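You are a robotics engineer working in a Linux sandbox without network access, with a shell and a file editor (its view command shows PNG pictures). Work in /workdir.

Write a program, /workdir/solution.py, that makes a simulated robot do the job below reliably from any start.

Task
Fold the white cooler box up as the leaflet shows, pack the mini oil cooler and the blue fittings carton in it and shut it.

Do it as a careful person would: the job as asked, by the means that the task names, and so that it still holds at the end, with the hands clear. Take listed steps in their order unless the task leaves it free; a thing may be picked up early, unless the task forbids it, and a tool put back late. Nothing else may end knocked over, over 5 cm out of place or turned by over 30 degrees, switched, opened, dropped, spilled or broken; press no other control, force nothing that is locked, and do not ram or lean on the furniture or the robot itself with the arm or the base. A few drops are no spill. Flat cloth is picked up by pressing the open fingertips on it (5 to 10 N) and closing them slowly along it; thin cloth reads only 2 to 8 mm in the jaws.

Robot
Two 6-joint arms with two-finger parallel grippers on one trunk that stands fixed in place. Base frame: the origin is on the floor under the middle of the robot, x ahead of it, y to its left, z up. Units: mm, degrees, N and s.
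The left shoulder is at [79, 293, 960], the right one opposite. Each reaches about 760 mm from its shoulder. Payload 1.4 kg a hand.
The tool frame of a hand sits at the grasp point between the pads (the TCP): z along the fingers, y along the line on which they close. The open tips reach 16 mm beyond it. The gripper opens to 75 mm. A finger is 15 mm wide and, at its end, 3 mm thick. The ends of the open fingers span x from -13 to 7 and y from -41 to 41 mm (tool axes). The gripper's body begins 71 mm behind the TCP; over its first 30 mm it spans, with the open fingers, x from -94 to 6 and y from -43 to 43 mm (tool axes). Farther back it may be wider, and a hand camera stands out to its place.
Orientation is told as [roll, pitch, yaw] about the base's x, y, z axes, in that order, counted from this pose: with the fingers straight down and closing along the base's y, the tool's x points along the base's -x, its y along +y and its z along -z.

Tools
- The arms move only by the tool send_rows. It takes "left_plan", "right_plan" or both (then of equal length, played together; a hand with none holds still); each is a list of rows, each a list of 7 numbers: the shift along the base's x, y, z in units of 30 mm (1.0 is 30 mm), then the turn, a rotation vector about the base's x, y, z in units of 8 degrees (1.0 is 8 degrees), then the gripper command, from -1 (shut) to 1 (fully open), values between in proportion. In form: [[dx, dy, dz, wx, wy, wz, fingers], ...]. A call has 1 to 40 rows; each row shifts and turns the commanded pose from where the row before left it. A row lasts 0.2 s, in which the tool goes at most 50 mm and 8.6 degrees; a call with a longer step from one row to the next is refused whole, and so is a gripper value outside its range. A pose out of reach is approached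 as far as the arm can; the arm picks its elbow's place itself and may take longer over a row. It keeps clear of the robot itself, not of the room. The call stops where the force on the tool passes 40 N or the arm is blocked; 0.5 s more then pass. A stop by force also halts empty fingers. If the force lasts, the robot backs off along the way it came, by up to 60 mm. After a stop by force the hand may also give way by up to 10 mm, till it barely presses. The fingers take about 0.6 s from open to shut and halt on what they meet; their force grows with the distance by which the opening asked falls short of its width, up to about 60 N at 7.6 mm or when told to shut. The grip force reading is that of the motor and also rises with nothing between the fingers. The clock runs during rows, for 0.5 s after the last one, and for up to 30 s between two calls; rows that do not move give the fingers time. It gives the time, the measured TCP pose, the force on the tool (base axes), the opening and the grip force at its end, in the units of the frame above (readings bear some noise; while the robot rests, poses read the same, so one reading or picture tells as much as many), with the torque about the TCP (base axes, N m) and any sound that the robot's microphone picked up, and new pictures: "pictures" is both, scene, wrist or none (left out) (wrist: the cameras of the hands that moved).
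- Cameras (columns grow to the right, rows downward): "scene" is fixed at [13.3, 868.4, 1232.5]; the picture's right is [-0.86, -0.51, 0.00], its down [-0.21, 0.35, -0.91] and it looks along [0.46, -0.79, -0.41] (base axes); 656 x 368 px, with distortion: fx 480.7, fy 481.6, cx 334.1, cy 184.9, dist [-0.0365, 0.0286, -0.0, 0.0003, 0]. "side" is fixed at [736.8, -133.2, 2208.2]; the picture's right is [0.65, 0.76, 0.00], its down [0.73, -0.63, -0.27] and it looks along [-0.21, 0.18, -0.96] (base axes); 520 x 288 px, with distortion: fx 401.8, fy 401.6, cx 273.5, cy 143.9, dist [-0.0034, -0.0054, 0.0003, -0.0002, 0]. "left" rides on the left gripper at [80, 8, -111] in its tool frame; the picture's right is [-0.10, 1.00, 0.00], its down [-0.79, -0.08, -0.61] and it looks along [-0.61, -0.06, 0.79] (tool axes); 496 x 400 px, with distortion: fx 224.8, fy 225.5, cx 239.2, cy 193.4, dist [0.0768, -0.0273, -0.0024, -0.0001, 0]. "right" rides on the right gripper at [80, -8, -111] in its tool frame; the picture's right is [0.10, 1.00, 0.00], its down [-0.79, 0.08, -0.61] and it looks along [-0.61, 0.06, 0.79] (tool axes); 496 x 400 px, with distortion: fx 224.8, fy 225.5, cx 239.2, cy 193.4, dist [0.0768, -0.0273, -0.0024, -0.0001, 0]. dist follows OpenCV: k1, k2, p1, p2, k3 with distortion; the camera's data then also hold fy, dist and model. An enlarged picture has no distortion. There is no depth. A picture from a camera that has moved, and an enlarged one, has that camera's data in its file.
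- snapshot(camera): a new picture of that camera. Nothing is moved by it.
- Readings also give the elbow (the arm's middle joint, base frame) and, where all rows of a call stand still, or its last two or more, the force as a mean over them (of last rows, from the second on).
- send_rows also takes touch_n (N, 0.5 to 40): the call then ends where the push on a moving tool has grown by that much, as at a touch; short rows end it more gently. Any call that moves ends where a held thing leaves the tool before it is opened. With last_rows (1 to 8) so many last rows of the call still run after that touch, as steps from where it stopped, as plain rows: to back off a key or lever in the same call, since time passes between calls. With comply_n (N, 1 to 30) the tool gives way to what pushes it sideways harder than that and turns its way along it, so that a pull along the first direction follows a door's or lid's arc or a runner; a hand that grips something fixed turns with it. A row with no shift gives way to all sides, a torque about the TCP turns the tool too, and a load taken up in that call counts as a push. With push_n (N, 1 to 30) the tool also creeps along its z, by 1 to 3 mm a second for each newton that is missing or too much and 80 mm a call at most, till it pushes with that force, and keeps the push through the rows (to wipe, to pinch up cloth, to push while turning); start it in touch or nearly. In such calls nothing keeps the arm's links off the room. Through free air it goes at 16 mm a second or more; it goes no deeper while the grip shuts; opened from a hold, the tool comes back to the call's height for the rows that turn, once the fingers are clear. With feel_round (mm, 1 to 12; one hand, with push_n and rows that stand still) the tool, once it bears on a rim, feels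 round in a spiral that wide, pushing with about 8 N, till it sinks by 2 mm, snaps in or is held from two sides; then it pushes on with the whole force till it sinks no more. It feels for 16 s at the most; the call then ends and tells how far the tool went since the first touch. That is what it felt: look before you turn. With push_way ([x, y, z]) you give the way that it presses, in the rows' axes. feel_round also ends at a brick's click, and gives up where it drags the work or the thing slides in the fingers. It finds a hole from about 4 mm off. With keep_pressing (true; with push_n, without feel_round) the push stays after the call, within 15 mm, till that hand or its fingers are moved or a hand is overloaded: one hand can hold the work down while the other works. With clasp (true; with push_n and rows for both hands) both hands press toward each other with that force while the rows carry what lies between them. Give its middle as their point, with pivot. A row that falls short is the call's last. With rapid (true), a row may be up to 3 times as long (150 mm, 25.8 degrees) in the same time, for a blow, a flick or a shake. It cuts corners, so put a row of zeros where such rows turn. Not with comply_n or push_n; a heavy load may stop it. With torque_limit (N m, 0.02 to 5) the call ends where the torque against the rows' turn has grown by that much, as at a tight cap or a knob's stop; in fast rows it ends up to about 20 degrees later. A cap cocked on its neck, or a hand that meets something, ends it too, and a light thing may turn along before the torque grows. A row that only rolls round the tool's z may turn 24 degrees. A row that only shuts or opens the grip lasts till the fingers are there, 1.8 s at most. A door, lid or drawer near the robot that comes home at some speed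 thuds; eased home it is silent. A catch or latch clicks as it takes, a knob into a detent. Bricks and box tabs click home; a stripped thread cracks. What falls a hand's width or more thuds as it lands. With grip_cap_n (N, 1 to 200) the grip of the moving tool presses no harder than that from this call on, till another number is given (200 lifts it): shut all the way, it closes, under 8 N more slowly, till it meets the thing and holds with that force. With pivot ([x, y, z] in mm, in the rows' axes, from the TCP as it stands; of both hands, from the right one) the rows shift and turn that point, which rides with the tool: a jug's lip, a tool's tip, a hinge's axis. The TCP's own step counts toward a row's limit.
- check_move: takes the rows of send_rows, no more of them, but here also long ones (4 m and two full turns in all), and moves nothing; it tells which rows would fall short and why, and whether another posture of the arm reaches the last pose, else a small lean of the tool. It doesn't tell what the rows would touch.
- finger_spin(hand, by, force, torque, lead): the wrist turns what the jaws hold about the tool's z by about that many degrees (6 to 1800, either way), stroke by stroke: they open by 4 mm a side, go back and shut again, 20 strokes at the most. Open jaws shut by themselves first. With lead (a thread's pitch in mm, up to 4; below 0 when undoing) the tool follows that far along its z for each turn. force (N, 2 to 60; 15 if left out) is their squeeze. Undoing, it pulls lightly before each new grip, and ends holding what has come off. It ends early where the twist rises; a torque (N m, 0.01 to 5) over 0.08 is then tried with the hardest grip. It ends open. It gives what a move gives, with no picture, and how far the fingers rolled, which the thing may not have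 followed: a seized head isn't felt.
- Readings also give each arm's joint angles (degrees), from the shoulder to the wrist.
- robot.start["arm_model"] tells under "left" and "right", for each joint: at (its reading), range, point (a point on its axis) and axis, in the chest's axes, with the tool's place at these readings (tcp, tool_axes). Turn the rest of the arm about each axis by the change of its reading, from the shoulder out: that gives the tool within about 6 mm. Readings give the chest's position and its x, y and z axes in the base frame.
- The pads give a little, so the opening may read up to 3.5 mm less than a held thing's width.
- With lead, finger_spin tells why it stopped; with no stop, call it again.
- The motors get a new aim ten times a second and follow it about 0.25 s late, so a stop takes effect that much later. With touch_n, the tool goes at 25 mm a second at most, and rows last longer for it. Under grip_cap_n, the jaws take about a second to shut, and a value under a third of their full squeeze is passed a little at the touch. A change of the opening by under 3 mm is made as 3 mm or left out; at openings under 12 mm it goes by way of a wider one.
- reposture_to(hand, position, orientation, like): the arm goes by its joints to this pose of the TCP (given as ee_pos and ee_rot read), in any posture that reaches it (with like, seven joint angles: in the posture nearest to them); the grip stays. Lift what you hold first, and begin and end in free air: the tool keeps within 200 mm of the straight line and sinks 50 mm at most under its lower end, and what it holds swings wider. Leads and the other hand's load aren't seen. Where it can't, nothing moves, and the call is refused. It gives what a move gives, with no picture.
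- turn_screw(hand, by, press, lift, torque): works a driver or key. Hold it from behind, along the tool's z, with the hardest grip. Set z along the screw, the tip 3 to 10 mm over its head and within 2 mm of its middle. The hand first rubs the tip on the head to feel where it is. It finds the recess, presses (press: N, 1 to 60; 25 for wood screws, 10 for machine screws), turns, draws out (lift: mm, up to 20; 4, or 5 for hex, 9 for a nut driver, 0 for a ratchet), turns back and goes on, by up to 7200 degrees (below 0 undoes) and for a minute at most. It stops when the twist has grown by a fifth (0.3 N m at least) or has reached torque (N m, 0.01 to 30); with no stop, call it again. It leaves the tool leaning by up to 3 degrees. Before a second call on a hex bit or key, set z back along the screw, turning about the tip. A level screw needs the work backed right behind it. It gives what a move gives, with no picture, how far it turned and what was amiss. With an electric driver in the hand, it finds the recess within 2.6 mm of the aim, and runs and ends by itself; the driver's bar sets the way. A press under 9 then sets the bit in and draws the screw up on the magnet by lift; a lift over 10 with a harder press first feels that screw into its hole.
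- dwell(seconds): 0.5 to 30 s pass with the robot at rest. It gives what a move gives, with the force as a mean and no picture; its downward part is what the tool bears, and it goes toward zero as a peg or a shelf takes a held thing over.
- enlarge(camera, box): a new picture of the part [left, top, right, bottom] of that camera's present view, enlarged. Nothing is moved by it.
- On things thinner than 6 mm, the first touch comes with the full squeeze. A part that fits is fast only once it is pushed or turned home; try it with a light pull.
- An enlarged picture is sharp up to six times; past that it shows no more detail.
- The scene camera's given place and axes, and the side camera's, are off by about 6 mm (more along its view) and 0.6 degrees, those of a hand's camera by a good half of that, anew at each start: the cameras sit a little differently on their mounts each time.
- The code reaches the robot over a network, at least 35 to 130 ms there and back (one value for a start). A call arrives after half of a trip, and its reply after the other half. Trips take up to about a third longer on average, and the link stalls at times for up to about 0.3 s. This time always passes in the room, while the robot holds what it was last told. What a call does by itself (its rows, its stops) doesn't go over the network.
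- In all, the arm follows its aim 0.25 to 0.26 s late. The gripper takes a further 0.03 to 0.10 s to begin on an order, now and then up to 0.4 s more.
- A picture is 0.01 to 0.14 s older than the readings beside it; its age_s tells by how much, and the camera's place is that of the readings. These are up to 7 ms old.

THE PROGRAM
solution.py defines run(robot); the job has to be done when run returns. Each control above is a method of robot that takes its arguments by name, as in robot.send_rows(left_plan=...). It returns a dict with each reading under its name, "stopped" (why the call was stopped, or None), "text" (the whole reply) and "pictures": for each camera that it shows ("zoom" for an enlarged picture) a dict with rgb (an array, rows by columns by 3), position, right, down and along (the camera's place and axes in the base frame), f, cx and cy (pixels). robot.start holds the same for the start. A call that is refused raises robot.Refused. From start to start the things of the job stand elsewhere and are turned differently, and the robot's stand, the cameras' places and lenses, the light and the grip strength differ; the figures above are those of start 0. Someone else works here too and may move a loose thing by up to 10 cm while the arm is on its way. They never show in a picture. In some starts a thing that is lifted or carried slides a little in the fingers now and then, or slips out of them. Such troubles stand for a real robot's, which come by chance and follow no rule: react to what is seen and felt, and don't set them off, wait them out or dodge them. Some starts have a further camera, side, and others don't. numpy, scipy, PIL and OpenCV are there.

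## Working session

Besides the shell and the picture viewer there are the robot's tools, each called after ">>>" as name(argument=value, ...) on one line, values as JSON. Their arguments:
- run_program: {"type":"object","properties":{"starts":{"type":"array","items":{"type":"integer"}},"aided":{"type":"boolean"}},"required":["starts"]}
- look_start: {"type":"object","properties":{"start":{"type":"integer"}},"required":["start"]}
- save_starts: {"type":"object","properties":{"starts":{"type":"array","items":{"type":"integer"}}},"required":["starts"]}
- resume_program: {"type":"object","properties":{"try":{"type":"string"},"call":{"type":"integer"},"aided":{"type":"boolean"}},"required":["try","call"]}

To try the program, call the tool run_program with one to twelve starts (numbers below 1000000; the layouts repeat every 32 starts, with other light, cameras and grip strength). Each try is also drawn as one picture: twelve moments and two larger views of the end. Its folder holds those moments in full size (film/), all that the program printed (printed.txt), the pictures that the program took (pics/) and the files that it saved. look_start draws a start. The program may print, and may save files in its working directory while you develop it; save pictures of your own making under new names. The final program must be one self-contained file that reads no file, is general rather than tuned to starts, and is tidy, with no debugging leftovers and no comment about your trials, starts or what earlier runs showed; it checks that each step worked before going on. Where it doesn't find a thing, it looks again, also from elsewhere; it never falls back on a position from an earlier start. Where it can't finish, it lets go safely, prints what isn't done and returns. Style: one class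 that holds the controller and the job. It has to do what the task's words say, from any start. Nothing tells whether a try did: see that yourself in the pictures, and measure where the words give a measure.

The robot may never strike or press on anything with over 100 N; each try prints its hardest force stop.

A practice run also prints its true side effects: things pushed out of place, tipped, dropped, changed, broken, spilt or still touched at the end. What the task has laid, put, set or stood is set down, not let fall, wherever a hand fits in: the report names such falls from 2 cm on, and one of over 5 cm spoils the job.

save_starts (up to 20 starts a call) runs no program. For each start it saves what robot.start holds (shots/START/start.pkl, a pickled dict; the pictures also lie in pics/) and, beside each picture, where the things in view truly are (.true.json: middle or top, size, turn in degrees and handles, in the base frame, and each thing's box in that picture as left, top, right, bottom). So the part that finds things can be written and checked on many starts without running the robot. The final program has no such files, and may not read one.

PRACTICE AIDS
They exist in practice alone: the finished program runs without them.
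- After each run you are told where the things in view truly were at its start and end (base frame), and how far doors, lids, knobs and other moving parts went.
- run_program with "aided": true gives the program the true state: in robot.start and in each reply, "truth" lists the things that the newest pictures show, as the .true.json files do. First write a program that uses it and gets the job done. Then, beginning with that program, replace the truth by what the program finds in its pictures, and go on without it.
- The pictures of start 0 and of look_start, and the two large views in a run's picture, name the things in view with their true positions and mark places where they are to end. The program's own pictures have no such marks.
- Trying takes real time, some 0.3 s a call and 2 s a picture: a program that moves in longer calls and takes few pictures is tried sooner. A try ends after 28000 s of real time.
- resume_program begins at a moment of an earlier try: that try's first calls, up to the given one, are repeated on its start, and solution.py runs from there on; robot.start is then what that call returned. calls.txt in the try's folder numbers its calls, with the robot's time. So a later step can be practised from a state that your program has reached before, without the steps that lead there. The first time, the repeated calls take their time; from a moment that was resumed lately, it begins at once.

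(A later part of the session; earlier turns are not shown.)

```bash
cd /workdir && cat src/e_move.py src/f_plan.py
```

```text
    # ---- Moving the soft arms

    def anchor(s,*hands):
        """Takes the hands' commands up from where they are."""
        for hand in hands:
            s.commanded[hand]=tool_pose(s.last,hand); s.key[hand]=Key(s.true_pose(hand),width=s.width(hand))
    def command(s,hand,key):
        """The pose to command for the arm to come to rest at a key and exert its force."""
        q,before=s.joints_for(hand,key.T),s.joints_for(hand,s.key[hand].T)
        if q is None: raise Trouble('a pose is out of reach')
        if before is not None: s.lag[hand]=np.clip(s.lag[hand]+(q-before)/.15,-1,1)
        s.key[hand]=key; give=strain(hand,q,key.contact,key.force,key.moment); give*=min(1,108/(apart(fk(hand,q+give),fk(hand,q))[0]+1))
        friction=s.trail[hand]*s.lag[hand]*ramp(norm(key.force),14,0)
        return fk(hand,np.clip(q+give+friction,JOINT_LOW+.4,JOINT_HIGH-.4))
    def play(s,plans,**options):
        """Takes each hand through its keys, one to a row where the rows' limits allow."""
        if any(s.joints_for(hand,key.T) is None for hand,keys in plans.items() for key in keys): raise Trouble('a pose is out of reach')
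        rows={hand:[] for hand in plans}; total=0
        for i in range(max(map(len,plans.values()))):
            steps={}
            for hand,keys in plans.items():
                was,T=s.commanded[hand],s.command(hand,keys[min(i,len(keys)-1)]); s.commanded[hand]=T
                steps[hand]=np.r_[(T[:3,3]-was[:3,3])/30,rotvec(T[:3,:3]@was[:3,:3].T)/8]
            count=1+int(max(max(norm(step[:3])/1.64,norm(step[3:])/1.06) for step in steps.values())); total+=count
            for hand,step in steps.items():
                fingers=-1 if s.key[hand].shut else np.clip(s.key[hand].width/37.5-1,-1,1); rows[hand]+=[np.r_[step/count,fingers].tolist()]*count
        for i in range(0,total,40):
            reply=s.call('send_rows',**{hand+'_plan':rows[hand][i:i+40] for hand in plans},**options)
            why=reply['stopped'] or next((name for name in reply if 'out of reach' in name),None)
            if why: s.anchor(*plans); raise(Slipped if 'held thing' in why else Trouble)(why)
    def rows(s,hand,keys,step=30):
        start,found=s.key[hand],[]
        for key in keys:
            distance,angle=apart(start.T,key.T); count=max(key.rows,int(np.ceil(max(distance/step,angle/7))))
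            found+=[start.towards(key,(i+1)/count) for i in range(count)]; start=key
        return found
    def move(s,hand,*keys,**options):
        """Moves one hand. The other, if it pins the box down, bears part of the sideways load."""
        rows=s.rows(hand,keys); pin=s.pins.get(OTHER[hand]); plans={hand:rows}
        if pin: plans[OTHER[hand]]=[pin.but(force=pin.force-.45*row.force*(1,1,0)) for row in rows]
        s.play(plans,**options)
    def miss(s,hand):
        key=s.key[hand]; return at(key.T,key.contact)-at(s.true_pose(hand),key.contact)
    def trim(s,hand):
        """Has the commands make up for half of what the joints fall short, and gives the other half."""
        half=(s.joints_for(hand,s.key[hand].T)-s.joints(hand))/2; s.commanded[hand]=fk(hand,ik(hand,s.commanded[hand])-half)
        return half
    def settle(s,hand,tolerance=1.5,tries=2):
        """Brings a hand to its key; what it misses is put down in equal parts to the joints' offsets and to their friction."""
        for _ in range(tries):
            if norm(s.miss(hand))<tolerance: return
            half,lag=s.trim(hand),s.lag[hand]; s.trail[hand]=np.clip(s.trail[hand]+half*lag,.3*FRICTION,1.8*FRICTION); s.lag[hand]=np.clip(lag+half/.05,-1,1)
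            s.play({hand:[s.key[hand]]})
    def hover(s,hand,key):
        """A key above this one, clear of the box."""
        height=max(70,cloud(s.folds)[:,2].max()+27)+TABLE-at(key.T,TIP)[2]
        return key.slack(T=raised(hand,key.T,max(height,0)))
    def rise(s):
        plans={}; s.pins={}
        for hand,key in s.key.items():
            above=s.hover(hand,key)
            if apart(above.T,key.T)[0]>3: plans[hand]=s.rows(hand,[key.slack(rows=2)]*bool(key.force.any())+[above])
        if plans: s.play(plans)
    def let_go(s):
        """Sets down what a hand carries, opens it, draws the fingers back along themselves and lifts both hands."""
        for hand,key in s.key.items():
            if hand==s.load and s.width(hand)>15:
                with suppress(Trouble): s.move(hand,key.slack(T=shift(UP*(TABLE+6-at(key.T,TIP)[2]))@key.T,shut=True),touch_n=6)
            if at(s.key[hand].T,TIP)[2]<TABLE+cloud(s.folds)[:,2].max()+25:
                key=s.key[hand].slack(shut=False,width=0 if hand in s.pins else min(75,s.width(hand)+12),rows=3)
                with suppress(Trouble): s.play({hand:s.rows(hand,[key,key.but(T=shift(UP*8)@key.T@shift((0,0,-25)),rows=3)])},grip_cap_n=200)
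        s.load=None
        with suppress(Trouble): s.rise()
    def sweep(s,start,goal):
        """The rows that take the joints straight from keys to others, and how much room the arms have on the way."""
        ends={h:[s.joints_for(h,keys.get(h,start[h]).T) for keys in(start,goal)] for h in HANDS}; count=1
        if any(q is None for pair in ends.values() for q in pair): raise Trouble('a pose is out of reach')
        while True:
            joints={h:np.linspace(*ends[h],count+1) for h in HANDS}; poses={h:[reckon(h,q,s.state[CAMERA[h]]) for q in joints[h]] for h in goal}
            if all(np.less(apart(*pair),(46,8)).all() for path in poses.values() for pair in zip(path,path[1:])): break
            count+=1+count//8
        plans={}
        for hand,path in poses.items():
            heights=np.array([at(T,TIP)[2] for T in path]); lifts=np.maximum(0,np.linspace(heights[0],heights[-1],count+1)-heights)
            plans[hand]=[goal[hand].but(T=shift(UP*lift)@T) for T,lift in zip(path[1:-1],lifts[1:])]+[goal[hand]]
        arms=[[spheres(h,joints[h][i+1],max(start[h].width,goal.get(h,start[h]).width)) for h in HANDS] for i in range(count)]
        return plans,min(min(gap(*pair),off_platform(np.vstack(pair))+10) for pair in arms)
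    def goto(s,goal):
        """Goes through free air, by way of the parking places if the arms would meet."""
        park={h:goal[h].but(T=PARK[h]) for h in goal}; best=(-np.inf,)
        for route in[[goal],*([{h:park[h]},{OTHER[h]:goal[OTHER[h]]},{h:goal[h]}] for h in goal if len(goal)>1),[park,goal]]:
            legs=[s.sweep({**s.key,**ChainMap(*route[:i][::-1])},leg) for i,leg in enumerate(route)]; room=min(room for _,room in legs)
            if room>best[0]+3: best=(room,legs)
            if room>6: break
        for plans,_ in best[1]: s.play(plans)
        for hand in goal: s.trail[hand]=(s.trail[hand]+FRICTION)/2; s.trim(hand)

    # ---- Choosing postures

    def obstacles(s,ignore=(),*swept):
        """Points on whatever stands up from the table, and on what a step will sweep, in the base frame."""
        box=np.vstack([cloud(s.folds,[n for n in PANELS if n not in ignore or n is None]),*swept])
        return np.vstack([at(s.box,box[box[:,2]>8]),s.furniture,*(outline_of(n,T) for n,T in s.goods.items() if n not in ignore)])
    def room(s,hand,keys,obstacles,margin=4):
        """For each key the spheres that the arm takes up, and what the posture costs; None if there is no room for it."""
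        joints,taken=[],[]
        for key in keys:
            q=s.joints_for(hand,key.T)
            if q is None or slack(q)<4 or q[2]<30: return None
            joints.append(q)
        for key,q in zip(keys,joints):
            outline=skin(round(key.width)); loaded=q+strain(hand,q,key.contact,key.force)
            if slack(loaded)<1.5 or(at(key.T,outline)[:,2]+.12*(outline[:,2]-16)).min()<TABLE-3.5: return None
            if key.force[2]<-8 and(at(key.T,key.contact)[:2]<s.edges+12).any(): return None
            taken.append(np.vstack([spheres(hand,q,key.width),spheres(hand,loaded,key.width)]))
            if off_platform(taken[-1])<3 or len(obstacles) and clearance(key.T,key.width,obstacles)<margin: return None
        return np.array(taken),max(0,20-min(map(slack,joints)))*.5
    def postures(s,options,ignore=(),hands=HANDS):
        """The options that have room, from the cheapest on: (least cost from here on, cost, hand, maker of the keys, spheres)."""
        obstacles=s.obstacles(ignore); rated=[(cost+8*s.tried[label(hand,make)],hand,make) for cost,make in options for hand in hands]
        for cost,hand,make in sorted(rated,key=itemgetter(0)):
            found=s.room(hand,make(),obstacles)
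            if found: yield cost,cost+found[1],hand,make,found[0]
    def choose(s,options,ignore=(),pins=None,hands=HANDS):
        """The best posture, as (hand, maker of its keys, key with which the other hand pins the box or None)."""
        best=(np.inf,); pins=pins and lru_cache(pins)
        for least,cost,hand,make,taken in s.postures(options,ignore,hands):
            for more,pin,beside in pins(OTHER[hand]) if pins else[(0,None,None)]:
                if cost+more>=best[0]: break
                distance=gap(np.vstack(taken),beside[0]) if pin else 50; crossed=SIDE[hand]*(beside[0,0,1]-taken[0,0,1]) if pin else 0
                total=cost+more+max(0,50-distance)*.5+max(0,crossed)*.1
                if distance>0 and total<best[0]: best=(total,hand,make,pin)
            if least>best[0]-2: break
        if len(best)==1: raise NoRoom
        return best[1:]
    def pins_on(s,spots,press,swept,hand):
        """The ways for a hand to press on one of these spots of the box, from the best on: (cost, key, spheres)."""
        obstacles=s.obstacles(SIZE,*swept); found=[]
        for(i,spot),lean,swing,roll in itertools.product(enumerate(spots),(8,20,32,44,54),(0,-30,30,-60,60),(0,-45,45,-90,90)):
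            point=s.on_box(*np.r_[spot,1.5][:3]); key=pressing(point,leaning(hand,point,lean,roll,swing)); force=bearable(hand,key,press); key.force=-force*UP
            room=force and s.room(hand,[key],obstacles,10)
            if room: found.append((i*1.5+lean*.1+abs(swing)*.05+abs(roll)*.02+(press-force)*1.2,key,room[0]))
        return sorted(found,key=itemgetter(0))
    def begin(s,options,ignore=(),pins=None,goods=()):
        """Chooses a posture, pins the box if need be and brings the hand to its first key. Gives the hand and its keys."""
        hand,make,pin=s.choose(options,ignore,pins); other=OTHER[hand]; s.tried[label(hand,make)]+=1; was,first=s.box,make()[0]
        s.rise(); s.goto({hand:s.hover(hand,first),other:s.hover(other,pin or Key(PARK[other],width=s.key[other].width))})
        s.check(*[other]*bool(pin),hand,goods=goods)
        if np.greater(apart(make()[0].T,first.T),(14,7)).any(): raise Trouble('things have moved')
        if pin:
            pin=pin.but(T=s.box@inv(was)@pin.T); keys=touch_down(pin)
            s.move(other,keys[0]); s.settle(other); s.move(other,*keys[1:]); s.pins[other]=pin
        s.move(hand,make()[0]); s.settle(hand); s.look(hand,search=(0,0)); keys=make(); s.move(hand,keys[0]); s.settle(hand)
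        return hand,keys
```

```bash
cd /workdir && cat src/g_steps.py
```

```text
    # ---- The steps. Each has a maker of keys, whose arguments span the postures to choose from: the place along
    # a crease, the fingers' tilt along it, and which way round the hand is (spin).

    def crease_line(s,name,along=0):
        point,out,axis=crease(name); return at(s.box,point+axis*along),s.box_way(*out),s.box_way(*axis)
    def nip_keys(s,name,along,tilt,spin,top):
        """One fingertip presses beside a crease, the other's pad takes the lying flap by its edge and swings it up."""
        point,out,axis=s.crease_line(name,along*spin); inset,press=6,22; wide=flap_length(name)+inset+7
        def key(angle,width,press=0,side=0,outer=0,up=0,**more):
            cos,sin=cos_sin(angle); R=axes(out*sin-UP*cos+axis*tan(tilt),spin*axis)
            contact=np.array([corner(R,-UP)[0],-np.sign(R[:,1]@out)*(width/2+1.5+np.clip(angle/5,-1.5,1.5)),16])
            return Key(pose(point-out*inset+UP*(up+1.5),R,contact),-press*UP-side*out,width,contact,moment=-axis*outer*width/1000,**more)
        grip=partial(key,width=wide-9,press=press,side=press*.22,shut=True)
        return [key(-3,wide,up=12),key(-3,wide,1.5,rows=4),key(-3,wide,press,outer=6,rows=3),grip(-3,outer=4,rows=6),grip(top/2,outer=-4),grip(top,outer=-4),
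                key(top,wide+5,press,rows=2),key(top-15,wide+8,rows=2),key(0,wide+8,up=35)]
    def nips(s,name):
        along,top=({26:0},{42:0,34:6}) if name=='WT' else(spread(.05,SPAN[name]),{50:0,42:3,34:6}); options=variants(s.nip_keys,name,along=along,tilt=spread(.4,7),spin=EITHER,top=top)
        return options,[n for n in HINGE if name in chain(n) or name=='WT' and n in('RF','LF')]
    def nip(s,name):
        hand,keys=s.begin(*s.nips(name)); s.expect(**{name:20})
        s.move(hand,*keys[1:3]); s.move(hand,*keys[3:6],grip_cap_n=11.5 if name=='WT' else 13); s.call('dwell',seconds=3); s.move(hand,*keys[6:],grip_cap_n=200)
    def pinch_keys(s,name,along,tilt,spin,skew):
        """The keys that take a flap by its faces, and a maker of further ones that hold it at an angle to the table."""
        point,out,axis=crease(name); point=point+axis*along; out,axis=s.box_way(*out),s.box_way(*axis); length=flap_length(name)
        hinge=lambda front:at(s.box@panel(name,{**s.folds,'FW':front}),point); start=sum(s.folds[n] for n in chain('IW' if name=='WT' else name)); first=max(start+skew*(start<50),40)
        headroom=hinge(s.folds['FW'])[2]+length*cos_sin(start)[1]-TABLE-6; depth=min(length*.75-13.7,headroom/cos_sin(first)[1]); cos,sin=cos_sin(first-start)
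        def key(angle,width=3,force=ZERO,back=0,off=0,lag=0,front=s.folds['FW'],**more):
            c,n=cos_sin(angle); flap=out*c+UP*n; fingers=-rot(-axis*lag)@flap; R=axes(fingers+axis*tan(tilt),spin*axis); contact=corner(R,fingers)*(1,0,1)
            return Key(pose(hinge(front)+flap*(length*cos-depth+back)+(UP*c-out*n)*off,R,contact),force,width,contact,shut=width==3,**more)
        return [key(first,22,back=depth+6,off=6.5-length*sin),key(first,22,off=6.5-length*sin,rows=4),key(first,rows=5)],first,key
    def turn_keys(s,name,**posture):
        """A flap is bent beyond the angle that it is to keep."""
        entry,first,key=s.pinch_keys(name,**posture); over=OVERBEND[name]; rest=.64*over-5; far=min(over,142); last=min(over,154); press=-3*UP
        return [*entry,*(key(angle,force=press) for angle in np.linspace(first,far-4,3)[1:]),key(last,force=-26*UP if over>140 else press,lag=last-far,rows=5),
                key(far-8,force=press,rows=3),key(rest,force=press),key(rest,20,rows=2),key(rest,20,back=30)]
    def pinches(s,make,name,**more):
        options=variants(make,name,along=spread(.05,SPAN[name]),tilt=spread(.2,12,22,30,37),spin=EITHER,skew={15:0,28:2.6},**more)
        return options,[n for n in HINGE if name in chain(n) or n in chain(name)]
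    def turns(s,name): return s.pinches(s.turn_keys,name)
    def turn(s,name):
        hand,keys=s.begin(*s.turns(name)); over=OVERBEND[name]; s.expect(**{name:.64*over-7}); s.move(hand,keys[1]); s.move(hand,*keys[2:5],grip_cap_n=50)
        if s.width(hand)<1: raise Trouble('the flap is not in the fingers')
        s.move(hand,keys[5],grip_cap_n=50 if over<150 else 14); s.call('dwell',seconds=1 if name=='TK' else 6); s.move(hand,*keys[6:],grip_cap_n=40)
    def hoist_keys(s,name,top,**posture):
        """The front wall is drawn up by the inner wall."""
        entry,first,key=s.pinch_keys(name,**posture); start,ahead=s.folds['FW'],s.folds['WT']+s.folds['IW']; rest=.62*top-7
        def up(front):
            cos,sin=cos_sin(front); return key(max(first,front+ahead+3),force=s.box_way(0,sin,cos)*3.5,front=front,rows=3)
        return [*entry,*map(up,np.linspace(start,top,4)[1:]),key(rest+ahead,front=rest,rows=3),key(rest+ahead,20,front=rest,rows=2),key(rest+ahead,20,back=32,front=rest)]
    def base_pins(s,swept): return partial(s.pins_on,[(0,30),(40,30),(-40,30),(0,10)],22,swept)
    def hoists(s): return *s.pinches(s.hoist_keys,'WT',top={88:0,75:4}),s.base_pins([cloud({'FW':88,'WT':25},['IW'])])
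    def hoist(s):
        hand,keys=s.begin(*s.hoists()); s.expect(FW=45); s.move(hand,keys[1]); s.move(hand,*keys[2:6],grip_cap_n=50)
        if s.width(hand)<1: raise Trouble('the flap is not in the fingers')
        s.call('dwell',seconds=3); s.move(hand,*keys[6:],grip_cap_n=40)
    def ear_keys(s,name,tilt,spin,gain,over):
        """An ear is gripped from above and turned in."""
        side,(x,y),(_,out)=HINGE[name]; way=np.sign(x); start,stands=s.folds[name],s.folds[side]
        def key(angle,width,place=None,upright=90,depth=15,**more):
            frame=lambda angle:s.box@panel(name,{side:upright,name:angle}); R=frame(angle)[:3,:3]@axes((-way,tan(tilt)*out,0),(0,spin*out,0))
            return Key(pose(at(frame(angle if place is None else place),(way*(134.4-depth),y+out*(31+4*(spin>0)),0)),R),width=width,**more)
        first=start+gain; rest=.57*over-2; back=max(rest,first); grip=partial(key,width=3,shut=True)
        return [key(first,30,start,stands,-14),key(first,30,start,stands,rows=3),grip(first,rows=5),*map(grip,np.linspace(first,over,6)[1:]),
                grip((over+back)/2),grip(back,force=-2.5*UP,rows=5),key(back,20,rest,rows=2),key(back,20,rest,depth=-16)]
    def ears(s,name):
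        overs={152:0,**{over:40-over*.1 for over in(120,95,70) if over>s.folds[name]*1.75+40}}
        spots=[(0,0),(50,0),(-50,0),(0,185),(0,-94),(50,185),(-50,185),(0,94),(0,265)]; swept=[cloud({**s.folds,name:angle},[name]) for angle in(45,90,150)]
        return variants(s.ear_keys,name,tilt=spread(.2,12,24),spin=EITHER,gain={0:0,28:4},over=overs),HINGE,partial(s.pins_on,spots,12,swept)
    def ear(s,name):
        hand,keys=s.begin(*s.ears(name)); s.expect(**{name:85})
        s.move(hand,keys[1]); s.move(hand,*keys[2:8],grip_cap_n=30); s.call('dwell',seconds=4); s.move(hand,*keys[8:],grip_cap_n=200)
    def roll_keys(s,along,tilt,spin):
        """One fingertip pushes the inner wall up, over and down, with the other behind the front wall; then they grip the double wall and rock."""
        _,out,axis=s.crease_line('FW'); front,inner=s.folds['FW'],s.folds['WT']+s.folds['IW']
        def key(point,lean,width,force,rows):
            R=s.slant(lean,tilt,spin); contact=(corner(R,-UP)[0],-np.sign(R[:,1]@out)*(width/2+1.5),16)
            return Key(pose(point,R,contact),force,width,contact,rows)
        def push(wall,flap,force,lean=38,width=37,back=0,rows=3):
            bend=s.folds['IW']+1.5*force; T=s.box@panel('IW',{'FW':max(wall,front),'WT':max(flap,inner)-bend,'IW':bend})
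            return key(at(T,(along,-145,-1.5-back)),lean,width,T[:3,2]*force,rows)
        def astride(y,z,lean,press,inward): return key(s.on_box(along,y,z),lean,(y+77)/cos_sin(lean)[0],-press*UP-inward*out,4)
        def rock(angle,z,up): return shut.but(T=about(s.on_box(along,-73,z),-axis*angle)@shut.T,force=up*UP-3*out,rows=3)
        shut=astride(-61,22,0,4,2).but(shut=True,rows=6); loose=rock(-4,30,-3); free=loose.slack(shut=False,width=32,rows=4)
        over=[push(0,0,0,back=16),push(front+6,inner+2,.6),push(89,inner+12,2.3),push(89,58,6,34),
              astride(-49,54,24,6.5,-.5),astride(-48,45,15,8,-1.5),astride(-48,36,10,10,-1.5),astride(-47,24,4,11,0)]
        above=free.but(T=shift(UP*55)@free.T,rows=4)
        return [*(over if inner<150 else[above,free]),shut,rock(7,19,2),rock(0,19,-2),rock(-6,30,-8),rock(-12,30,-8),rock(-18,30,-8),loose,free,above]
    def rolls(s):
        swept=[cloud({**s.folds,'FW':90,'WT':0,'IW':angle},['FW','IW']) for angle in(60,90)]
        return variants(s.roll_keys,along=spread(.05,20),tilt=spread(.15,12,25),spin=EITHER),HINGE,s.base_pins(swept)
    def roll(s):
        hand,keys=s.begin(*s.rolls()); s.outcomes=[{name:s.folds[name] for name in chain('IW')},*UNROLLED,LOCKED]; s.expect(spread=7,**UNROLLED[0])
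        for key in keys[1:-9]:
            with suppress(Slipped): s.move(hand,key)
        s.move(hand,keys[-9],grip_cap_n=40)
        if not 6<s.width(hand)<30: raise Trouble('the wall is not in the fingers')
        for _ in range(3):
            if s.width(hand)>12: s.move(hand,*keys[-8:-6],grip_cap_n=50)
        for key in keys[-6:-3]:
            if s.clicks<2: s.move(hand,key,grip_cap_n=40)
        s.move(hand,keys[-3]); s.move(hand,*keys[-2:],grip_cap_n=200)
    def carry_keys(s,goal,side,along,tilt,spin):
        """The box is dragged by one of its standing sides."""
        way=HINGE[side][2][0]; T=panel(side,s.folds); R=T[:3,:3]@axes((-way,tan(tilt),0),(0,spin,0))
        def key(t,width,depth=18,**more): return Key(between(s.box,goal,t)@pose(at(T,(way*(136.5-depth),along,0)),R),width=width,**more)
        return [key(0,26,-14),key(0,26,rows=3),key(0,3,rows=5,shut=True),*(key(t,3,force=-1.5*UP,shut=True,rows=2) for t in(.25,.5,.75,1)),key(1,22,rows=2),key(1,22,-14)]
    def carries(s,goal):
        return variants(s.carry_keys,goal,side={'RS':0,'LS':0},along={20:0,0:1,-25:2},tilt=spread(.1,15,30),spin=EITHER),HINGE
    def carry(s,goal):
        hand,keys=s.begin(*s.carries(goal)); s.move(hand,keys[1]); s.expect(goal)
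        s.move(hand,*keys[2:7],grip_cap_n=30); s.settle(hand,3,1); s.move(hand,*keys[7:],grip_cap_n=200)
    def slides(s,hand,goal,press=12.5):
        """For each spot of the flat blank by which a hand can slide it to a goal: (cost, spot, keys, spheres)."""
        obstacles=s.obstacles()
        for spot in whole([(115,0),(115,-95),(115,92),(105,195),(50,-145),(45,267),(55,94)]):
            if abs(spot[0])>110 and s.folds['RS' if spot[0]>0 else 'LS']>5: continue
            points=np.array([at(between(s.box,goal,t),(*spot,1.5)) for t in np.linspace(0,1,5)])
            for lean in(12,24,36,48):
                keys=[pressing(point,leaning(hand,point,lean,-45*SIDE[hand]),press*(.56*way/(norm(way)+.7)-UP),rows=3) for point,way in zip(points,np.gradient(points,axis=0))]
                room=s.room(hand,keys,obstacles)
                if room: yield lean+8*s.tried[hand,spot],spot,keys,room[0]; break
    def slide_plan(s,goal):
        best=(np.inf,)
        for pair in itertools.product(*(s.slides(hand,goal) for hand in HANDS)):
            costs,spots,keys,taken=zip(*pair); span=norm(np.subtract(*spots)); distance=min(map(gap,*taken)); cost=sum(costs)-min(span,300)*.3+max(0,30-distance)
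            if span>180 and distance>0 and cost<best[0]: best=(cost,spots,dict(zip(HANDS,keys)))
        if len(best)==1: raise NoRoom
        return best[1:]
    def slide(s,goal):
        """Both hands press on the flat blank and slide it."""
        def both(keys,step=30): s.play({hand:s.rows(hand,keys(hand),step) for hand in HANDS})
        spots,keys=s.slide_plan(goal); s.tried.update(zip(HANDS,spots)); was=s.box; s.rise(); s.goto({h:s.hover(h,keys[h][0]) for h in HANDS}); s.check(*HANDS)
        if apart(s.box,was)[0]>14: raise Trouble('the blank has moved')
        down=keys['left'][0].force[2]*UP; count=1+int(max(apart(path[0].T,path[-1].T)[0] for path in keys.values())/35); s.expect(goal)
        both(lambda h:touch_down(keys[h][0].but(force=down))); both(lambda h:[keys[h][0].but(rows=2)]+[key.but(rows=count) for key in keys[h][1:]],99)
        both(lambda h:[s.key[h].but(T=s.true_pose(h),force=down,rows=2)],99)
    def shift_keys(s,name,goal,tilt,spin,end,play):
        """One of the goods is taken by its long sides and set down at a goal, either way round."""
        start,width=s.goods[name],SIZE[name][1]; goal=goal@TF(rot(UP*end),ZERO); grasp=pose(UP*9,axes((tan(tilt),0,-1),(spin,0,0)))
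        def key(T,z,width,**more): return Key(shift(UP*z)@T@grasp,width=width,**more)
        hold=partial(key,width=width,shut=True)
        return [key(start,36,width+play),key(start,0,width+play,rows=4),hold(start,0,rows=5),hold(start,70,rows=3),hold(goal,70),hold(goal,54),
                hold(goal,4,rows=5),hold(goal,0,force=-2*UP,rows=3),key(goal,0,width+6,rows=2),key(goal,50,width+6,rows=4)]
    def shifts(s,name,goal):
        return variants(s.shift_keys,name,goal,tilt=spread(.2,12,24,36),spin=EITHER,end={0:0,180:0},play={24:0,10:15}),[name,*filter(s.packed,SIZE)]
    def shift(s,name,goal):
        hand,keys=s.begin(*s.shifts(name,goal),goods=[name]); s.missing.add(name); s.move(hand,keys[1]); s.move(hand,keys[2],grip_cap_n=25)
        if not 20<s.width(hand)<SIZE[name][1]+5: raise Trouble('the %s is not in the fingers'%name)
        s.load=hand; s.move(hand,keys[3]); s.goto({hand:keys[4]}); s.goods[name]=goal; s.move(hand,keys[5]); s.settle(hand)
        s.move(hand,*keys[6:8]); s.load=None; s.move(hand,*keys[8:],grip_cap_n=200)
    def drag_keys(s,name,way,along,lean,roll):
        """A fingertip presses on one of the goods and draws it along the table."""
        start=at(s.goods[name],(along*SIZE[name][0],0,26)); R=leaning('right',start,lean,roll); down=pressing(start,R,-12*UP); pull=down.force+7*unit(way)
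        return [*touch_down(down),down.but(force=pull,rows=2),pressing(start+way,R,pull,rows=10),pressing(start+way,R,down.force,rows=3)]
    def drag(s,name,way):
        options=variants(s.drag_keys,name,way,along=spread(12,.3),lean={15:0,28:1,40:3,50:6},roll=spread(.02,45,90))
        hand,keys=s.begin(options,[name],goods=[name]); s.missing.add(name); s.move(hand,*keys[1:]); s.goods[name]=shift(way)@s.goods[name]
        s.move(hand,keys[-1].but(T=s.true_pose(hand),rows=2))
    def lift_keys(s,name,along,tilt,spin,share):
        """The lid is raised by one of its standing flaps; the hand turns by a share of the lid's angle."""
        point,out,axis=crease(name); start,top=s.folds['BW'],68; frame=lambda angle:s.box@panel(name,{**s.folds,'BW':angle}); R=frame(start)[:3,:3]@axes(-out+axis*tan(tilt),spin*axis)
        def key(angle,width,depth=16,pull=0,**more):
            cos,sin=cos_sin(angle)
            return Key(pose(at(frame(angle),point+out*(36.5-depth)+axis*along),rot(s.box_way(share*(angle-start),0,0))@R),s.box_way(0,-sin,cos)*pull,width,**more)
        grip=partial(key,width=3,shut=True); rest=.6*top-8
        return [key(start,26,-14),key(start,26,rows=3),grip(start,rows=5),*(grip(angle,pull=2,rows=2) for angle in np.linspace(start,top,5)[1:]),
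                grip(rest,rows=3),key(rest,22,rows=2),key(rest,22,-14)]
    def lifts(s):
        options=variants(s.lift_keys,'TK',along=spread(.05,35),tilt=spread(.15,15,30),spin=EITHER,share={.72:0})
        for name,way in(('RW',1),('LW',-1)): options+=variants(s.lift_keys,name,along={0:0},tilt={0:0,-15*way:1.5},spin=EITHER,share={.15:.7,.4:2})
        spots=[at(inv(s.box)@s.goods[name],(x*SIZE[name][0],0,26)) for x in(0,.25,-.25) for name in SIZE]
        return options,HINGE,partial(s.pins_on,spots,16,[cloud({**s.folds,'BW':70},['LID','TK','RW','LW'])])
    def lift(s):
        hand,keys=s.begin(*s.lifts()); s.expect(BW=26); s.move(hand,keys[1]); s.move(hand,*keys[2:7],grip_cap_n=20); s.call('dwell',seconds=3); s.move(hand,*keys[7:],grip_cap_n=200)
    def slant(s,lean,tilt,spin):
        """Tool axes that close across the box, with the fingers leaning towards its back."""
        cos,sin=cos_sin(lean); return axes(s.box_way(tan(tilt),sin,-cos),s.box_way(spin,0,0))
    def wall_pins(s,hand):
        """The ways for a hand to press on the front wall, from the best on."""
        def make(along,tilt,lean,spin): return [pressing(s.on_box(along,-68.5,47),s.slant(lean,tilt,spin),s.box_way(0,4,-15))]
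        options=variants(make,along=spread(.1,25),tilt=spread(.15,15,28),lean={40:0,30:3},spin=EITHER)
        return [(cost,make()[0],taken) for cost,_,_,make,taken in s.postures(options,HINGE,[hand])]
    def push_keys(s,along,tilt,spin,lean):
        """The shut fingers go under the lid's end and push it up and over."""
        start=s.folds['BW']+s.folds['LID']; cos,sin=cos_sin(lean); R=axes(s.box_way(tan(tilt),-sin,-cos),s.box_way(0,1,0))@rot(UP*spin)
        def key(angle,force,back=0,up=0,rows=2):
            wall=min(90,angle-s.folds['LID']*ramp(angle,150,start)); T=s.box@panel('LID',{'BW':wall,'LID':angle-wall})
            if angle<90-lean:
                way=s.box_way(0,-cos,sin); contact=leading(R,way,25)-25*UP; point=at(T,(along,250,0)); force=s.box_way(0,-force,0)/cos_sin(angle)[1]
            else:
                way=T[:3,2]; contact=corner(R,way); point=at(T,(along,np.interp(angle,(70,105),(226,200)),-1.5)); force=way*force
            return Key(pose(point-way*back+UP*up,R,contact),force,0,contact,rows)
        return [key(start,0,45,24),key(start,0,10,rows=3),*(key(angle,1.6 if angle<95 else 2.5) for angle in np.linspace(start+4,150,8))]
    def pushes(s):
        return variants(s.push_keys,along=spread(.1,30),tilt=spread(.15,15,30),spin={90:0,-90:0,180:0},lean={32:0,40:2.4}),HINGE,s.wall_pins
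    def tuck_keys(s,along,tilt,spin):
        """One fingertip bends the tuck flap and draws it down behind the front wall; the other keeps the lid down and presses it home."""
        rest,radius=s.folds['TK'],24
        def span(outer,inner,force,on_lid=False,**more):
            _,y,z=(inner-outer)@s.box[:3,:3]; width=np.hypot(y,z)-1.5; R=s.slant(np.degrees(np.arctan2(z,y)),tilt,spin); side=np.sign(R[:,1]@(inner-outer))
            contact=np.array([corner(R,-UP)[0],side*(width/2+1.5 if on_lid else -width/2),16])
            return Key(pose(inner if on_lid else outer,R,contact),force,width,contact,**more)
        def bend(angle,flap,play=None,up=0,**more):
            wall=90 if play is None else 87; folds={'BW':wall,'LID':angle-wall,'TK':flap}; T=s.box@panel('TK',folds); cos,sin=cos_sin(flap)
            normal=120*ramp(flap,rest,98)/radius; force=T[:3,2]*normal+T[:3,1]*(230-normal*(radius+133*cos))/133/sin; outer=at(T,(along,249.7+radius,-1.5))+UP*up
            return span(outer,outer+s.box_way(0,46,36) if play is None else at(s.box@panel('LID',folds),(along,206,-1.5-play)),force*(up==0),**more)
        def home(angle,y,z,press,up=0,**more):
            return span(s.on_box(along,y,z+up),at(s.box@panel('LID',{'BW':89,'LID':angle-89}),(along,206,-1.5))+UP*up,-press*UP,True,**more)
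        return [bend(150,rest,up=25),bend(150,rest,up=8),bend(152,rest+8,rows=4),bend(153,80,8,rows=6),bend(154,93,4,rows=3),bend(157,104,2,rows=3),bend(163,107,1,rows=3),
                bend(170,103,0,rows=4),home(173,-67,56,3,rows=4),home(180.5,-72,54,5,rows=4),home(180.5,-72,54,11,rows=3),home(180.5,-72,54,0,45,rows=8)]
    def tucks(s): return variants(s.tuck_keys,along=spread(.1,20),tilt=spread(.15,12,24),spin=EITHER),[*HINGE,*SIZE]
    def stop_keys(s,along,tilt,spin):
        """The shut fingers stand on the table behind the back wall."""
        def key(y,z,press=0,rows=1): return pressing(s.on_box(along,y,z),s.slant(-32,tilt,spin),-press*UP,rows=rows)
        return [key(92,120),key(92,80),key(88,5,rows=2),key(75,3,rows=3),key(75,-1.5,2,2),key(75,-1.5,16,3)]
    def stops(s): return variants(s.stop_keys,along=spread(.1,20),tilt=spread(.15,15,28),spin=EITHER),[*HINGE,*SIZE]
    def shut(s):
        """One hand pushes the lid over, hands it on to the other and then backs the box while that one tucks it in."""
        pusher,keys=s.begin(*s.pushes()); tucker=OTHER[pusher]; s.outcomes=[{name:s.folds[name] for name in SHUT},*SPRUNG,SHUT]
        s.move(pusher,*keys[1:]); s.expect(spread=5,BW=90,LID=60)
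        tuck,stop=s.choose(*s.tucks(),hands=[tucker])[1],s.choose(*s.stops(),hands=[pusher])[1]; pin=s.pins.pop(tucker).slack(rows=2)
        s.move(tucker,pin,pin.but(T=pin.T@shift((0,0,-75)),rows=3),tuck()[0])
        if not s.look(tucker,search=(0,0))[0].found or s.folds['LID']<45: raise Trouble('the lid did not come over')
        s.move(tucker,tuck()[1]); s.settle(tucker); s.move(tucker,tuck()[2]); behind=stop()
        s.move(pusher,keys[-1].slack(T=shift(UP*25)@keys[-1].T,rows=4),*behind[:3]); s.settle(pusher); s.move(pusher,*behind[3:])
        keys=tuck(); s.move(tucker,keys[3]); s.expect(spread=6,BW=86,LID=67,TK=76); was=s.box; s.look(tucker,search=(0,0)); keys=[key.but(T=s.box@inv(was)@key.T,rows=key.rows) for key in keys]
        for key in keys[4:7]: s.move(tucker,key); s.settle(tucker,1.5,3)
        s.move(tucker,*keys[7:9]); s.move(pusher,behind[4].slack(rows=2),*behind[2::-1]); s.goto({pusher:Key(PARK[pusher])})
        s.move(tucker,*keys[9:11]); s.call('dwell',seconds=8); s.move(tucker,keys[11])
```

```bash
cd /workdir && cat src/h_job.py && cat dev/dv.py
```

```text
    # ---- Keeping track

    def look(s,*hands,search=(120,40)):
        """Takes a picture with each of these hands; gives the pictures, each of which tells whether it shows the box."""
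        views=[s.picture(hand) for hand in hands]
        for view in views: view.found=s.fit(view,*search)
        return views
    def lookouts(s):
        """Takes the open hands to one lookout after another."""
        for poses in LOOKOUTS: s.rise(); s.goto({h:s.hover(h,Key(poses[h],width=75)) for h in HANDS}); yield
    def survey(s):
        """Finds the blank, the goods and the free part of the table."""
        views,unfitted=[],HANDS
        for _ in s.lookouts():
            unfitted=[hand for hand in unfitted if not s.fit_fingers(hand)]
            for hand in HANDS: views+=s.look(hand,search=(120,40) if any(view.found for view in views) else(280,180))
        if not any(view.found for view in views): raise Unfinished('find the blank')
        for view in views: view.eye=s.eye(view,s.state)
        for name in SIZE:
            if not s.spot(name,views,380): raise Unfinished('find the '+name)
        s.chart(views)
    def check(s,*hands,goods=()):
        """Makes sure that the box, or else these goods, are still to be seen near where they were."""
        views=s.look(*hands,search=(0,0) if goods else(120,40))
        if not(all(s.spot(name,views,12) or s.spot(name,views,120) for name in goods) if goods else any(view.found for view in views)):
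            s.missing.update(goods); raise Trouble('something is not where it was')
    def review(s):
        """Looks, from the lookouts too if need be, until it is known where things are and how the flaps stand."""
        s.rise(); found=False
        if s.outcomes: next(s.lookouts()); s.decide([s.picture(hand) for hand in HANDS],s.outcomes); s.outcomes=[]
        for i,_ in enumerate(itertools.chain([None],s.lookouts())):
            views=s.look(*(h for h in HANDS if i or norm((s.key[h].T-PARK[h])[:2,3])>5)); found|=any(view.found for view in views)
            s.missing={name for name in s.missing if not(s.spot(name,views,15) or s.spot(name,views,380 if i else 120))}
            if found and not s.missing and not s.unsure(): return
        if s.missing or not found: raise Unfinished('find the '+(min(s.missing) if found else 'box'))
    def until(s,what,done,step,places=None,tries=8):
        """Repeats a step until what it is for is seen to be done. Where it has no room, the box is brought to another place."""
        for _ in range(tries):
            if done(): return
            try: step()
            except NoRoom:
                if places: s.bring(places); continue
            except Trouble: s.let_go()
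            s.review()
        if not done(): raise Unfinished(what)

    # ---- Making room

    def swept(s,*stops):
        """The cells of the chart that the box covers on its way through these poses."""
        parts=[cloud(s.folds,[name]) for name in PANELS]; poses=[between(a,b,t) for a,b in zip((s.box,*stops),stops) for t in np.linspace(0,1,7)]
        return footprint(*(at(T,part) for T in poses for part in parts))
    def in_the_way(s,name,area): return not s.packed(name) and(grown(footprint(outline_of(name,s.goods[name])),4)&area).any()
    def route(s,places):
        """The best of these places for the box, the stops on a way there that keeps off the furniture, and the room that this takes."""
        best=(np.inf,)
        for place,detour in itertools.product(places,((0,0,0),(-45,0,0),(-45,-45,0),(0,-45,0))):
            goal=lying(*place); stops=[shift(detour)@between(s.box,goal,.5)]*any(detour)+[goal]; area=s.swept(*stops)
            cost=np.dot(apart(s.box@MIDDLE,goal@MIDDLE),(1,3))+2*norm(detour)+400*s.tried[place]+150*sum(s.in_the_way(name,area) for name in SIZE)
            cost+=5*(grown(area,4)&s.blocked).sum()+50*(area&s.blocked).sum()
            if cost<best[0]: best=(cost,place,stops,area)
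        return best
    def park(s,name,area):
        """Puts one of the goods down on the table, off an area of the chart."""
        others=footprint(*(outline_of(n,T) for n,T in s.goods.items() if n!=name)); rated=[]
        free=~grown(area|s.blocked|others,6)&(CHART[...,:2]>s.edges+10).all(2); distance=cv2.distanceTransform(free.astype('u1'),cv2.DIST_L2,3)*CELL
        for x,y,yaw in itertools.product(range(300,660,20),range(-340,200,20),range(-60,120,30)):
            goal=lying(x,y,yaw,TABLE); cells=((at(goal,rim(rectangle(*SIZE[name][:2]),30))-CHART[0,0])/CELL).round().astype(int); room=distance[cells[:,0],cells[:,1]].min()
            reach=goal[:3,3]-SHOULDER['right']
            if room>0: rated.append((.3*max(norm(reach[:2]),450)+.05*abs(reach@goal[:3,1])+.05*apart(goal,s.goods[name])[0]-min(room,40),goal))
        if not rated: raise NoRoom
        goals=[goal for _,goal in sorted(rated,key=itemgetter(0))[:80:4]]
        for goal in goals:
            with suppress(NoRoom): return s.shift(name,goal)
        s.drag(name,90*unit((goals[0]-s.goods[name])[:3,3]+(1e-6,0,0)))
    def advance(s,goal):
        """Takes the box as far towards a goal as one hold allows."""
        flat=s.is_flat(); parts=1+int(np.divide(apart(s.box@MIDDLE,goal@MIDDLE),(170,42)).max()) if flat else 1
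        for more in(1,2,4):
            with suppress(NoRoom): return(s.slide if flat else s.carry)(between(s.box,goal,1/parts/more))
        raise NoRoom
    def is_flat(s): return max(s.folds['RS'],s.folds['LS'])<60
    def lies_at(s,goal): return np.less(apart(s.box@MIDDLE,goal@MIDDLE),(24,6) if s.is_flat() else(12,3.5)).all()
    def bring(s,places):
        _,place,stops,area=s.route(places); s.tried[place]+=1
        for name in SIZE: s.until('move the %s aside'%name,lambda:not s.in_the_way(name,area),partial(s.park,name,area))
        for stop in stops: s.until('move the box',partial(s.lies_at,stop),partial(s.advance,stop),tries=9)

    # ---- The job

    def stand(s,name,least,places):
        s.until('fold the flap '+name,lambda:s.folds[name]>=least,lambda:s.nip(name) if s.folds[name]<15.5 else s.turn(name),places)
    def fold_front(s):
        """The wall top has to give before the inner wall does: only then do the two spring down into the slots."""
        if s.folds['FW']<75: s.clicks=0
        if s.folds['FW']+s.folds['WT']+s.folds['IW']<15.5: s.nip('WT')
        elif s.folds['FW']<30: s.hoist()
        else: s.roll()
    def pack(s,name):
        try: s.shift(name,s.box@BERTH[name])
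        except NoRoom: s.park(name,s.swept(s.box))
    def packed(s,name):
        """Whether one of the goods lies within the walls, with room for the lid's flaps round it."""
        outline=outline_of(name,inv(s.box)@s.goods[name])
        return s.folds['FW']>80 and(abs(outline[:,:2]-(0,3))<(80,56)).all()
    def is_locked(s): return s.clicks>=2 and s.folds['FW']>75 and not s.outcomes
    def lid(s): return s.folds['BW']+s.folds['LID']
    def work(s):
        s.survey()
        for name in sorted(FOR_SIDE,key=lambda name:s.route(FOR_SIDE[name])[0]): s.bring(FOR_SIDE[name]); s.stand(name,78,FOR_SIDE[name])
        s.bring(FOR_FRONT)
        for name in('RF','LF','LB','RB'): s.until('fold the ear '+name,lambda:s.folds[name]>=70,partial(s.ear,name),FOR_FRONT)
        s.until('lock the front wall',s.is_locked,s.fold_front,FOR_FRONT,tries=12)
        for name in SIZE: s.until('pack the '+name,partial(s.packed,name),partial(s.pack,name),tries=8)
        s.bring(FOR_WINGS)
        for name,least in(('RW',87),('LW',87),('TK',42)): s.stand(name,least,FOR_WINGS)
        s.bring(FOR_LID)
        s.until('shut the lid',lambda:s.lid()>150,lambda:s.lift() if s.folds['BW']<15 else s.shut(),FOR_LID)
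        if s.lid()<174: raise Unfinished('keep the lid down')
def run(robot):
    job=Job(robot)
    try: job.work()
    except(Trouble,Unfinished,robot.Refused) as why: job.let_go(); print('Not done: could not',why)
"""dev subclass of the built Job: logging, comparison with the truth, resume"""
import sys,pickle,copy,time,os,traceback
import built
from built import *
np.set_printoptions(precision=1,suppress=True,linewidth=200)
SHORT={'left side':'LS','right side':'RS','left front ear':'LF','right front ear':'RF','left back ear':'LB','right back ear':'RB','front wall':'FW','wall top':'WT','inner wall':'IW','back wall':'BW','lid':'LID','left lid wing':'LW','right lid wing':'RW','lid flap':'TK'}
PV={'LS':(-91.5,0),'RS':(91.5,0),'FW':(0,-71.6),'BW':(0,71.5)}
SKIP=('jl','robot','views','snaps','trace','skip','rescue','stop','t0')
def fmt(v): return ','.join('%.0f'%x for x in v)
class Dev(Job):
    friction=False; rescue=True; skip=0; stop=999
    def __init__(s,robot,resume=None):
        s.views=[]; s.jl=[]; s.snaps={}; s.trace=[]; s.t0=time.time()
        if resume:
            s.__dict__.update(pickle.load(open('/workdir/runs/%s/snaps.pkl'%resume[0],'rb'))[resume[1]]); s.robot=robot; s.__dict__.setdefault('trail',dict.fromkeys(HANDS,FRICTION)); s.__dict__.setdefault('outcomes',[]); s.friction=False; s.skip=s.index; s.index=0; s.depth=0; s.line=''
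            return
        s.n=0; s.tf={}; s.tb=None; s.tg={}; s.line=''; s.index=0; s.depth=0; s.tilt=0; super().__init__(robot); s.truth(robot.start)
    def truth(s,r):
        T={}
        for t in r.get('truth',[]):
            n=t['name']
            if n in SIZE: s.tg[n]=np.r_[t['centre'],t['yaw'],t.get('tilt',0)]
            elif n=='white cooler box': T['']=t
            elif 'now' in t:
                k=SHORT.get(n.replace('white cooler box','').strip(' :,-()').replace("'s ",''))
                if k: T[k]=t; s.tf[k]=t['now']
        if '' in T:
            c=T['']['centre']; s.tb=np.r_[c[:2],T['']['yaw']]; s.tilt=T[''].get('tilt',0); A=np.array([(0,0)]+[PV[n] for n in PV if n in T],float); B=np.array([c[:2]]+[T[n]['pivot'][:2] for n in PV if n in T],float)
            if len(A)>2:
                z=((B-B.mean(0))@[1,1j]*np.conj((A-A.mean(0))@[1,1j])).sum(); z/=abs(z); o=B.mean(0)@[1,1j]-z*(A.mean(0)@[1,1j]); s.tb=np.array([o.real,o.imag,np.degrees(np.angle(z))])
    def call(s,name,**k):
        r=super().call(name,**k); s.n+=1; s.truth(r)
        if r.get('heard'): s.say('HEARD(%s)'%r['heard'])
        if r.get('stopped'): s.trace.append('%d STOPTEXT '%s.n+r['text'][:420].replace('\n',' | ')); s.say('STOP%d(%s)'%(s.n,r['stopped'][:50]))
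        if name=='send_rows':
            for h in HANDS:
                if h+'_plan' in k: s.jl.append((s.n,h,ik(h,s.commanded[h]),s.joints_for(h,s.key[h].T),s.joints(h),s.lag[h].copy(),s.key[h].force,s.miss(h)))
            B=inv(lying(*s.tb)) if s.tb is not None else np.eye(4)
            s.trace.append('%d t%.0f '%(s.n,r['time'])+' '.join('%s want %s at %s F%s w%.1f'%(h[0],fmt(at(inv(s.box)@s.key[h].T,s.key[h].contact)),fmt(at(inv(s.box)@s.true_pose(h),s.key[h].contact)),fmt(-B[:3,:3]@r[h+'_wrist_force']),r[h+'_width']) for h in HANDS if h+'_plan' in k)
                +' | '+' '.join('%s%.0f'%kv for kv in s.tf.items() if abs(kv[1]-s.__dict__.setdefault('shown',{}).get(kv[0],0))>.9)+' B%s t%s'%(fmt(s.tb) if s.tb is not None else'',s.tilt)); s.shown=dict(s.tf)
        return r
    def say(s,t): s.line+=' '+t
    def flush(s):
        if s.line: print(s.line.strip()[:230],flush=True); s.trace.append('## '+s.line)
        s.line=''
    def fit(s,view,*search):
        rec=dict(n=s.n,view=view,search=search,state=s.state.copy(),cov=s.covariance.copy(),card=dict(s.card),goods=dict(s.goods),tf=dict(s.tf),tb=s.tb,tg=dict(s.tg),last={k:v for k,v in s.last.items() if k not in('pictures','truth','arm_model')},mounts=s.mounts)
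        ok=super().fit(view,*search); met=s.align(view,s.state,s.unsure(),(2.5,))[2]; rec.update(view=None,name=view.name,camera=view.camera,after=s.state.copy(),ok=ok); s.views.append(rec)
        s.say('%s%d%s'%(view.name[0],met*99.9,'' if ok else'!')); return ok
    def choose(s,options,*a,**k):
        r=super().choose(options,*a,**k); m=r[1]; s.say('%s%s:%s(%s)'%(m.func.__name__[:-5],''.join(x[:3] for x in m.args if isinstance(x,str)),r[0][0].upper(),','.join(map(str,m.keywords.values())))); return r
    def decide(s,views,outcomes): super().decide(views,outcomes); s.say('DECIDE(%s)'%fmt([s.folds[n] for n in outcomes[0]]))
    def slide(s,goal): super().slide(goal); s.say('slid to %s'%fmt(planar(goal)))
    def let_go(s): s.say('TROUBLE(%s)'%str(sys.exc_info()[1])[:40]); super().let_go()
    def compare(s):
        if s.tb is None: return
        e=s.state[BOX]-s.tb; e[2]=(e[2]+180)%360-180; was=s.__dict__.get('told',{}); s.told=dict(s.tf); bad={}
        s.say('B%s e%s'%(fmt(s.tb),fmt(e)))
        for n,a in s.tf.items():
            d=s.folds[n]-a
            if abs(a-was.get(n,0))>3 or abs(d)>5: s.say('%s%.0f%+.0f%s'%(n,a,d,'?'*(n in s.unsure())))
            if abs(d)>7 or n in s.unsure(): bad[n]=a
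        if s.rescue and(bad or norm(e[:2])>30):
            st=s.state.copy(); s.say('RESCUE')
            if norm(e[:2])>30: st[BOX]=s.tb; s.doubt(BOX,(10,10,3))
            for n,a in bad.items(): st[FOLD[n]]=a; s.covariance[FOLD[n]]=s.covariance[:,FOLD[n]]=0; s.doubt(FOLD[n],2)
            s.believe(st)
    def spot(s,name,views,radius):
        ok=super().spot(name,views,radius)
        if ok and name in s.tg:
            g=s.tg[name]; e=planar(inv(lying(g[0],g[1],g[3]))@lying(*s.tb)@inv(s.box)@s.goods[name]); e[2]=(e[2]+90)%180-90; s.say('%s@%s e%s'%(name[:4],fmt(g),fmt(e)))
        elif not ok: s.say('%s!%d'%(name[:4],radius))
        return ok
    def fit_fingers(s,hand): ok=super().fit_fingers(hand); s.say('ff%s%d'%(hand[0],ok)); return ok
    def snap(s):
        s.snaps[s.n]=copy.deepcopy({k:v for k,v in s.__dict__.items() if k not in SKIP}); s.snaps[s.n]['last'].pop('pictures',None); s.say('[%d t%.0f]'%(s.n,s.last['time']))
    def review(s):
        try: super().review()
        except Unfinished:
            s.say('LOST')
            if not s.rescue: raise
            for n in s.missing: g=s.tg[n]; s.goods[n]=lying(g[0],g[1],g[3],g[2]-13)
            s.missing=set()
        s.compare(); s.snap(); s.flush()
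        if s.last['time']>s.stop: raise Unfinished('stop')
    def top(s,f,*a,**k):
        if s.depth==0:
            s.index+=1
            if s.index<s.skip: return
        s.depth+=1
        try: f(*a,**k)
        finally: s.depth-=1
    def survey(s):
        def f(): Job.survey(s); s.probe(); s.say('edges %s'%fmt(s.edges)); s.compare(); s.index+=1; s.snap(); s.index-=1; s.flush()
        s.top(f)
    def probe(s):
        if not s.friction: return
        out=[]
        def goq(Q,n=2):
            P={}
            for h,q in Q.items():
                T=fk(h,q); was=s.commanded[h]; s.commanded[h]=T; P[h+'_plan']=[(np.r_[(T[:3,3]-was[:3,3])/30/n,rotvec(T[:3,:3]@was[:3,:3].T)/8/n,1]).tolist()]*n
            s.call('send_rows',**P)
        for x,y,lean in((330,200,5),(480,160,30)):
            P={h:np.array([x,SIDE[h]*y,850.]) for h in HANDS}; s.goto({h:Key(pose(P[h],leaning(h,P[h],lean)),width=75) for h in HANDS}); Q={h:ik(h,s.commanded[h]) for h in HANDS}; w=np.array([1,1,-1,1,1,1])
            for a in(3,0,None,-3,0,None,.3,.6,.3,0,-.3,-.6,-.9,-1.2,-1.5):
                if a is None: s.call('dwell',seconds=2)
                else: goq({h:Q[h]+a*w for h in HANDS})
                out.append((x,a,{h:(s.joints(h)-Q[h])*w for h in HANDS}))
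        pickle.dump(out,open('probe.pkl','wb'))
    def bring(s,places):
        if s.depth==0 and s.index+1==s.skip:
            for p in places: s.tried[p]=0
        s.top(super().bring,places)
    def until(s,*a,**k): s.top(super().until,*a,**k)
    def route(s,places): r=super().route(places); s.say('>%s%s'%(fmt(r[1]),'+via'*(len(r[2])-1))); return r
    def save(s):
        s.flush(); pickle.dump(s.jl,open('jl.pkl','wb')); pickle.dump(s.views,open('views.pkl','wb')); pickle.dump(s.snaps,open('snaps.pkl','wb')); open('trace.txt','w').write('\n'.join(s.trace)+'\n')
        open('steps.txt','w').write('\n'.join(t[3:] for t in s.trace if t.startswith('##'))+'\n')
def go(robot,resume=None,cls=Dev,**options):
    if resume and isinstance(resume[-1],str):
        import glob
        resume=[(f.split('/')[-2],n) for r in resume for f in glob.glob('/workdir/runs/%s_*/snaps.pkl'%r) for n,v in pickle.load(open(f,'rb')).items() if abs(v['last']['time']-robot.start['time'])<.3 and norm(np.subtract(v['last']['right_ee_pos'],robot.start['right_ee_pos']))<2][-1]
    options['stop']=options.get('stop',999)+robot.start['time']
    s=cls(robot,resume); s.__dict__.update(options); out=sys.stdout; sys.stdout=open(os.devnull,'w')
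    try: s.work(); s.say('DONE')
    except(Trouble,Unfinished) as e: s.say('UNFINISHED %r'%e)
    except Exception: s.say('CRASH'); s.trace.append('## '+traceback.format_exc())
    finally: last=s.line; s.save(); sys.stdout=out; print(last[-60:],'t%.0f real %.0f'%(s.last['time'],time.time()-s.t0))
```

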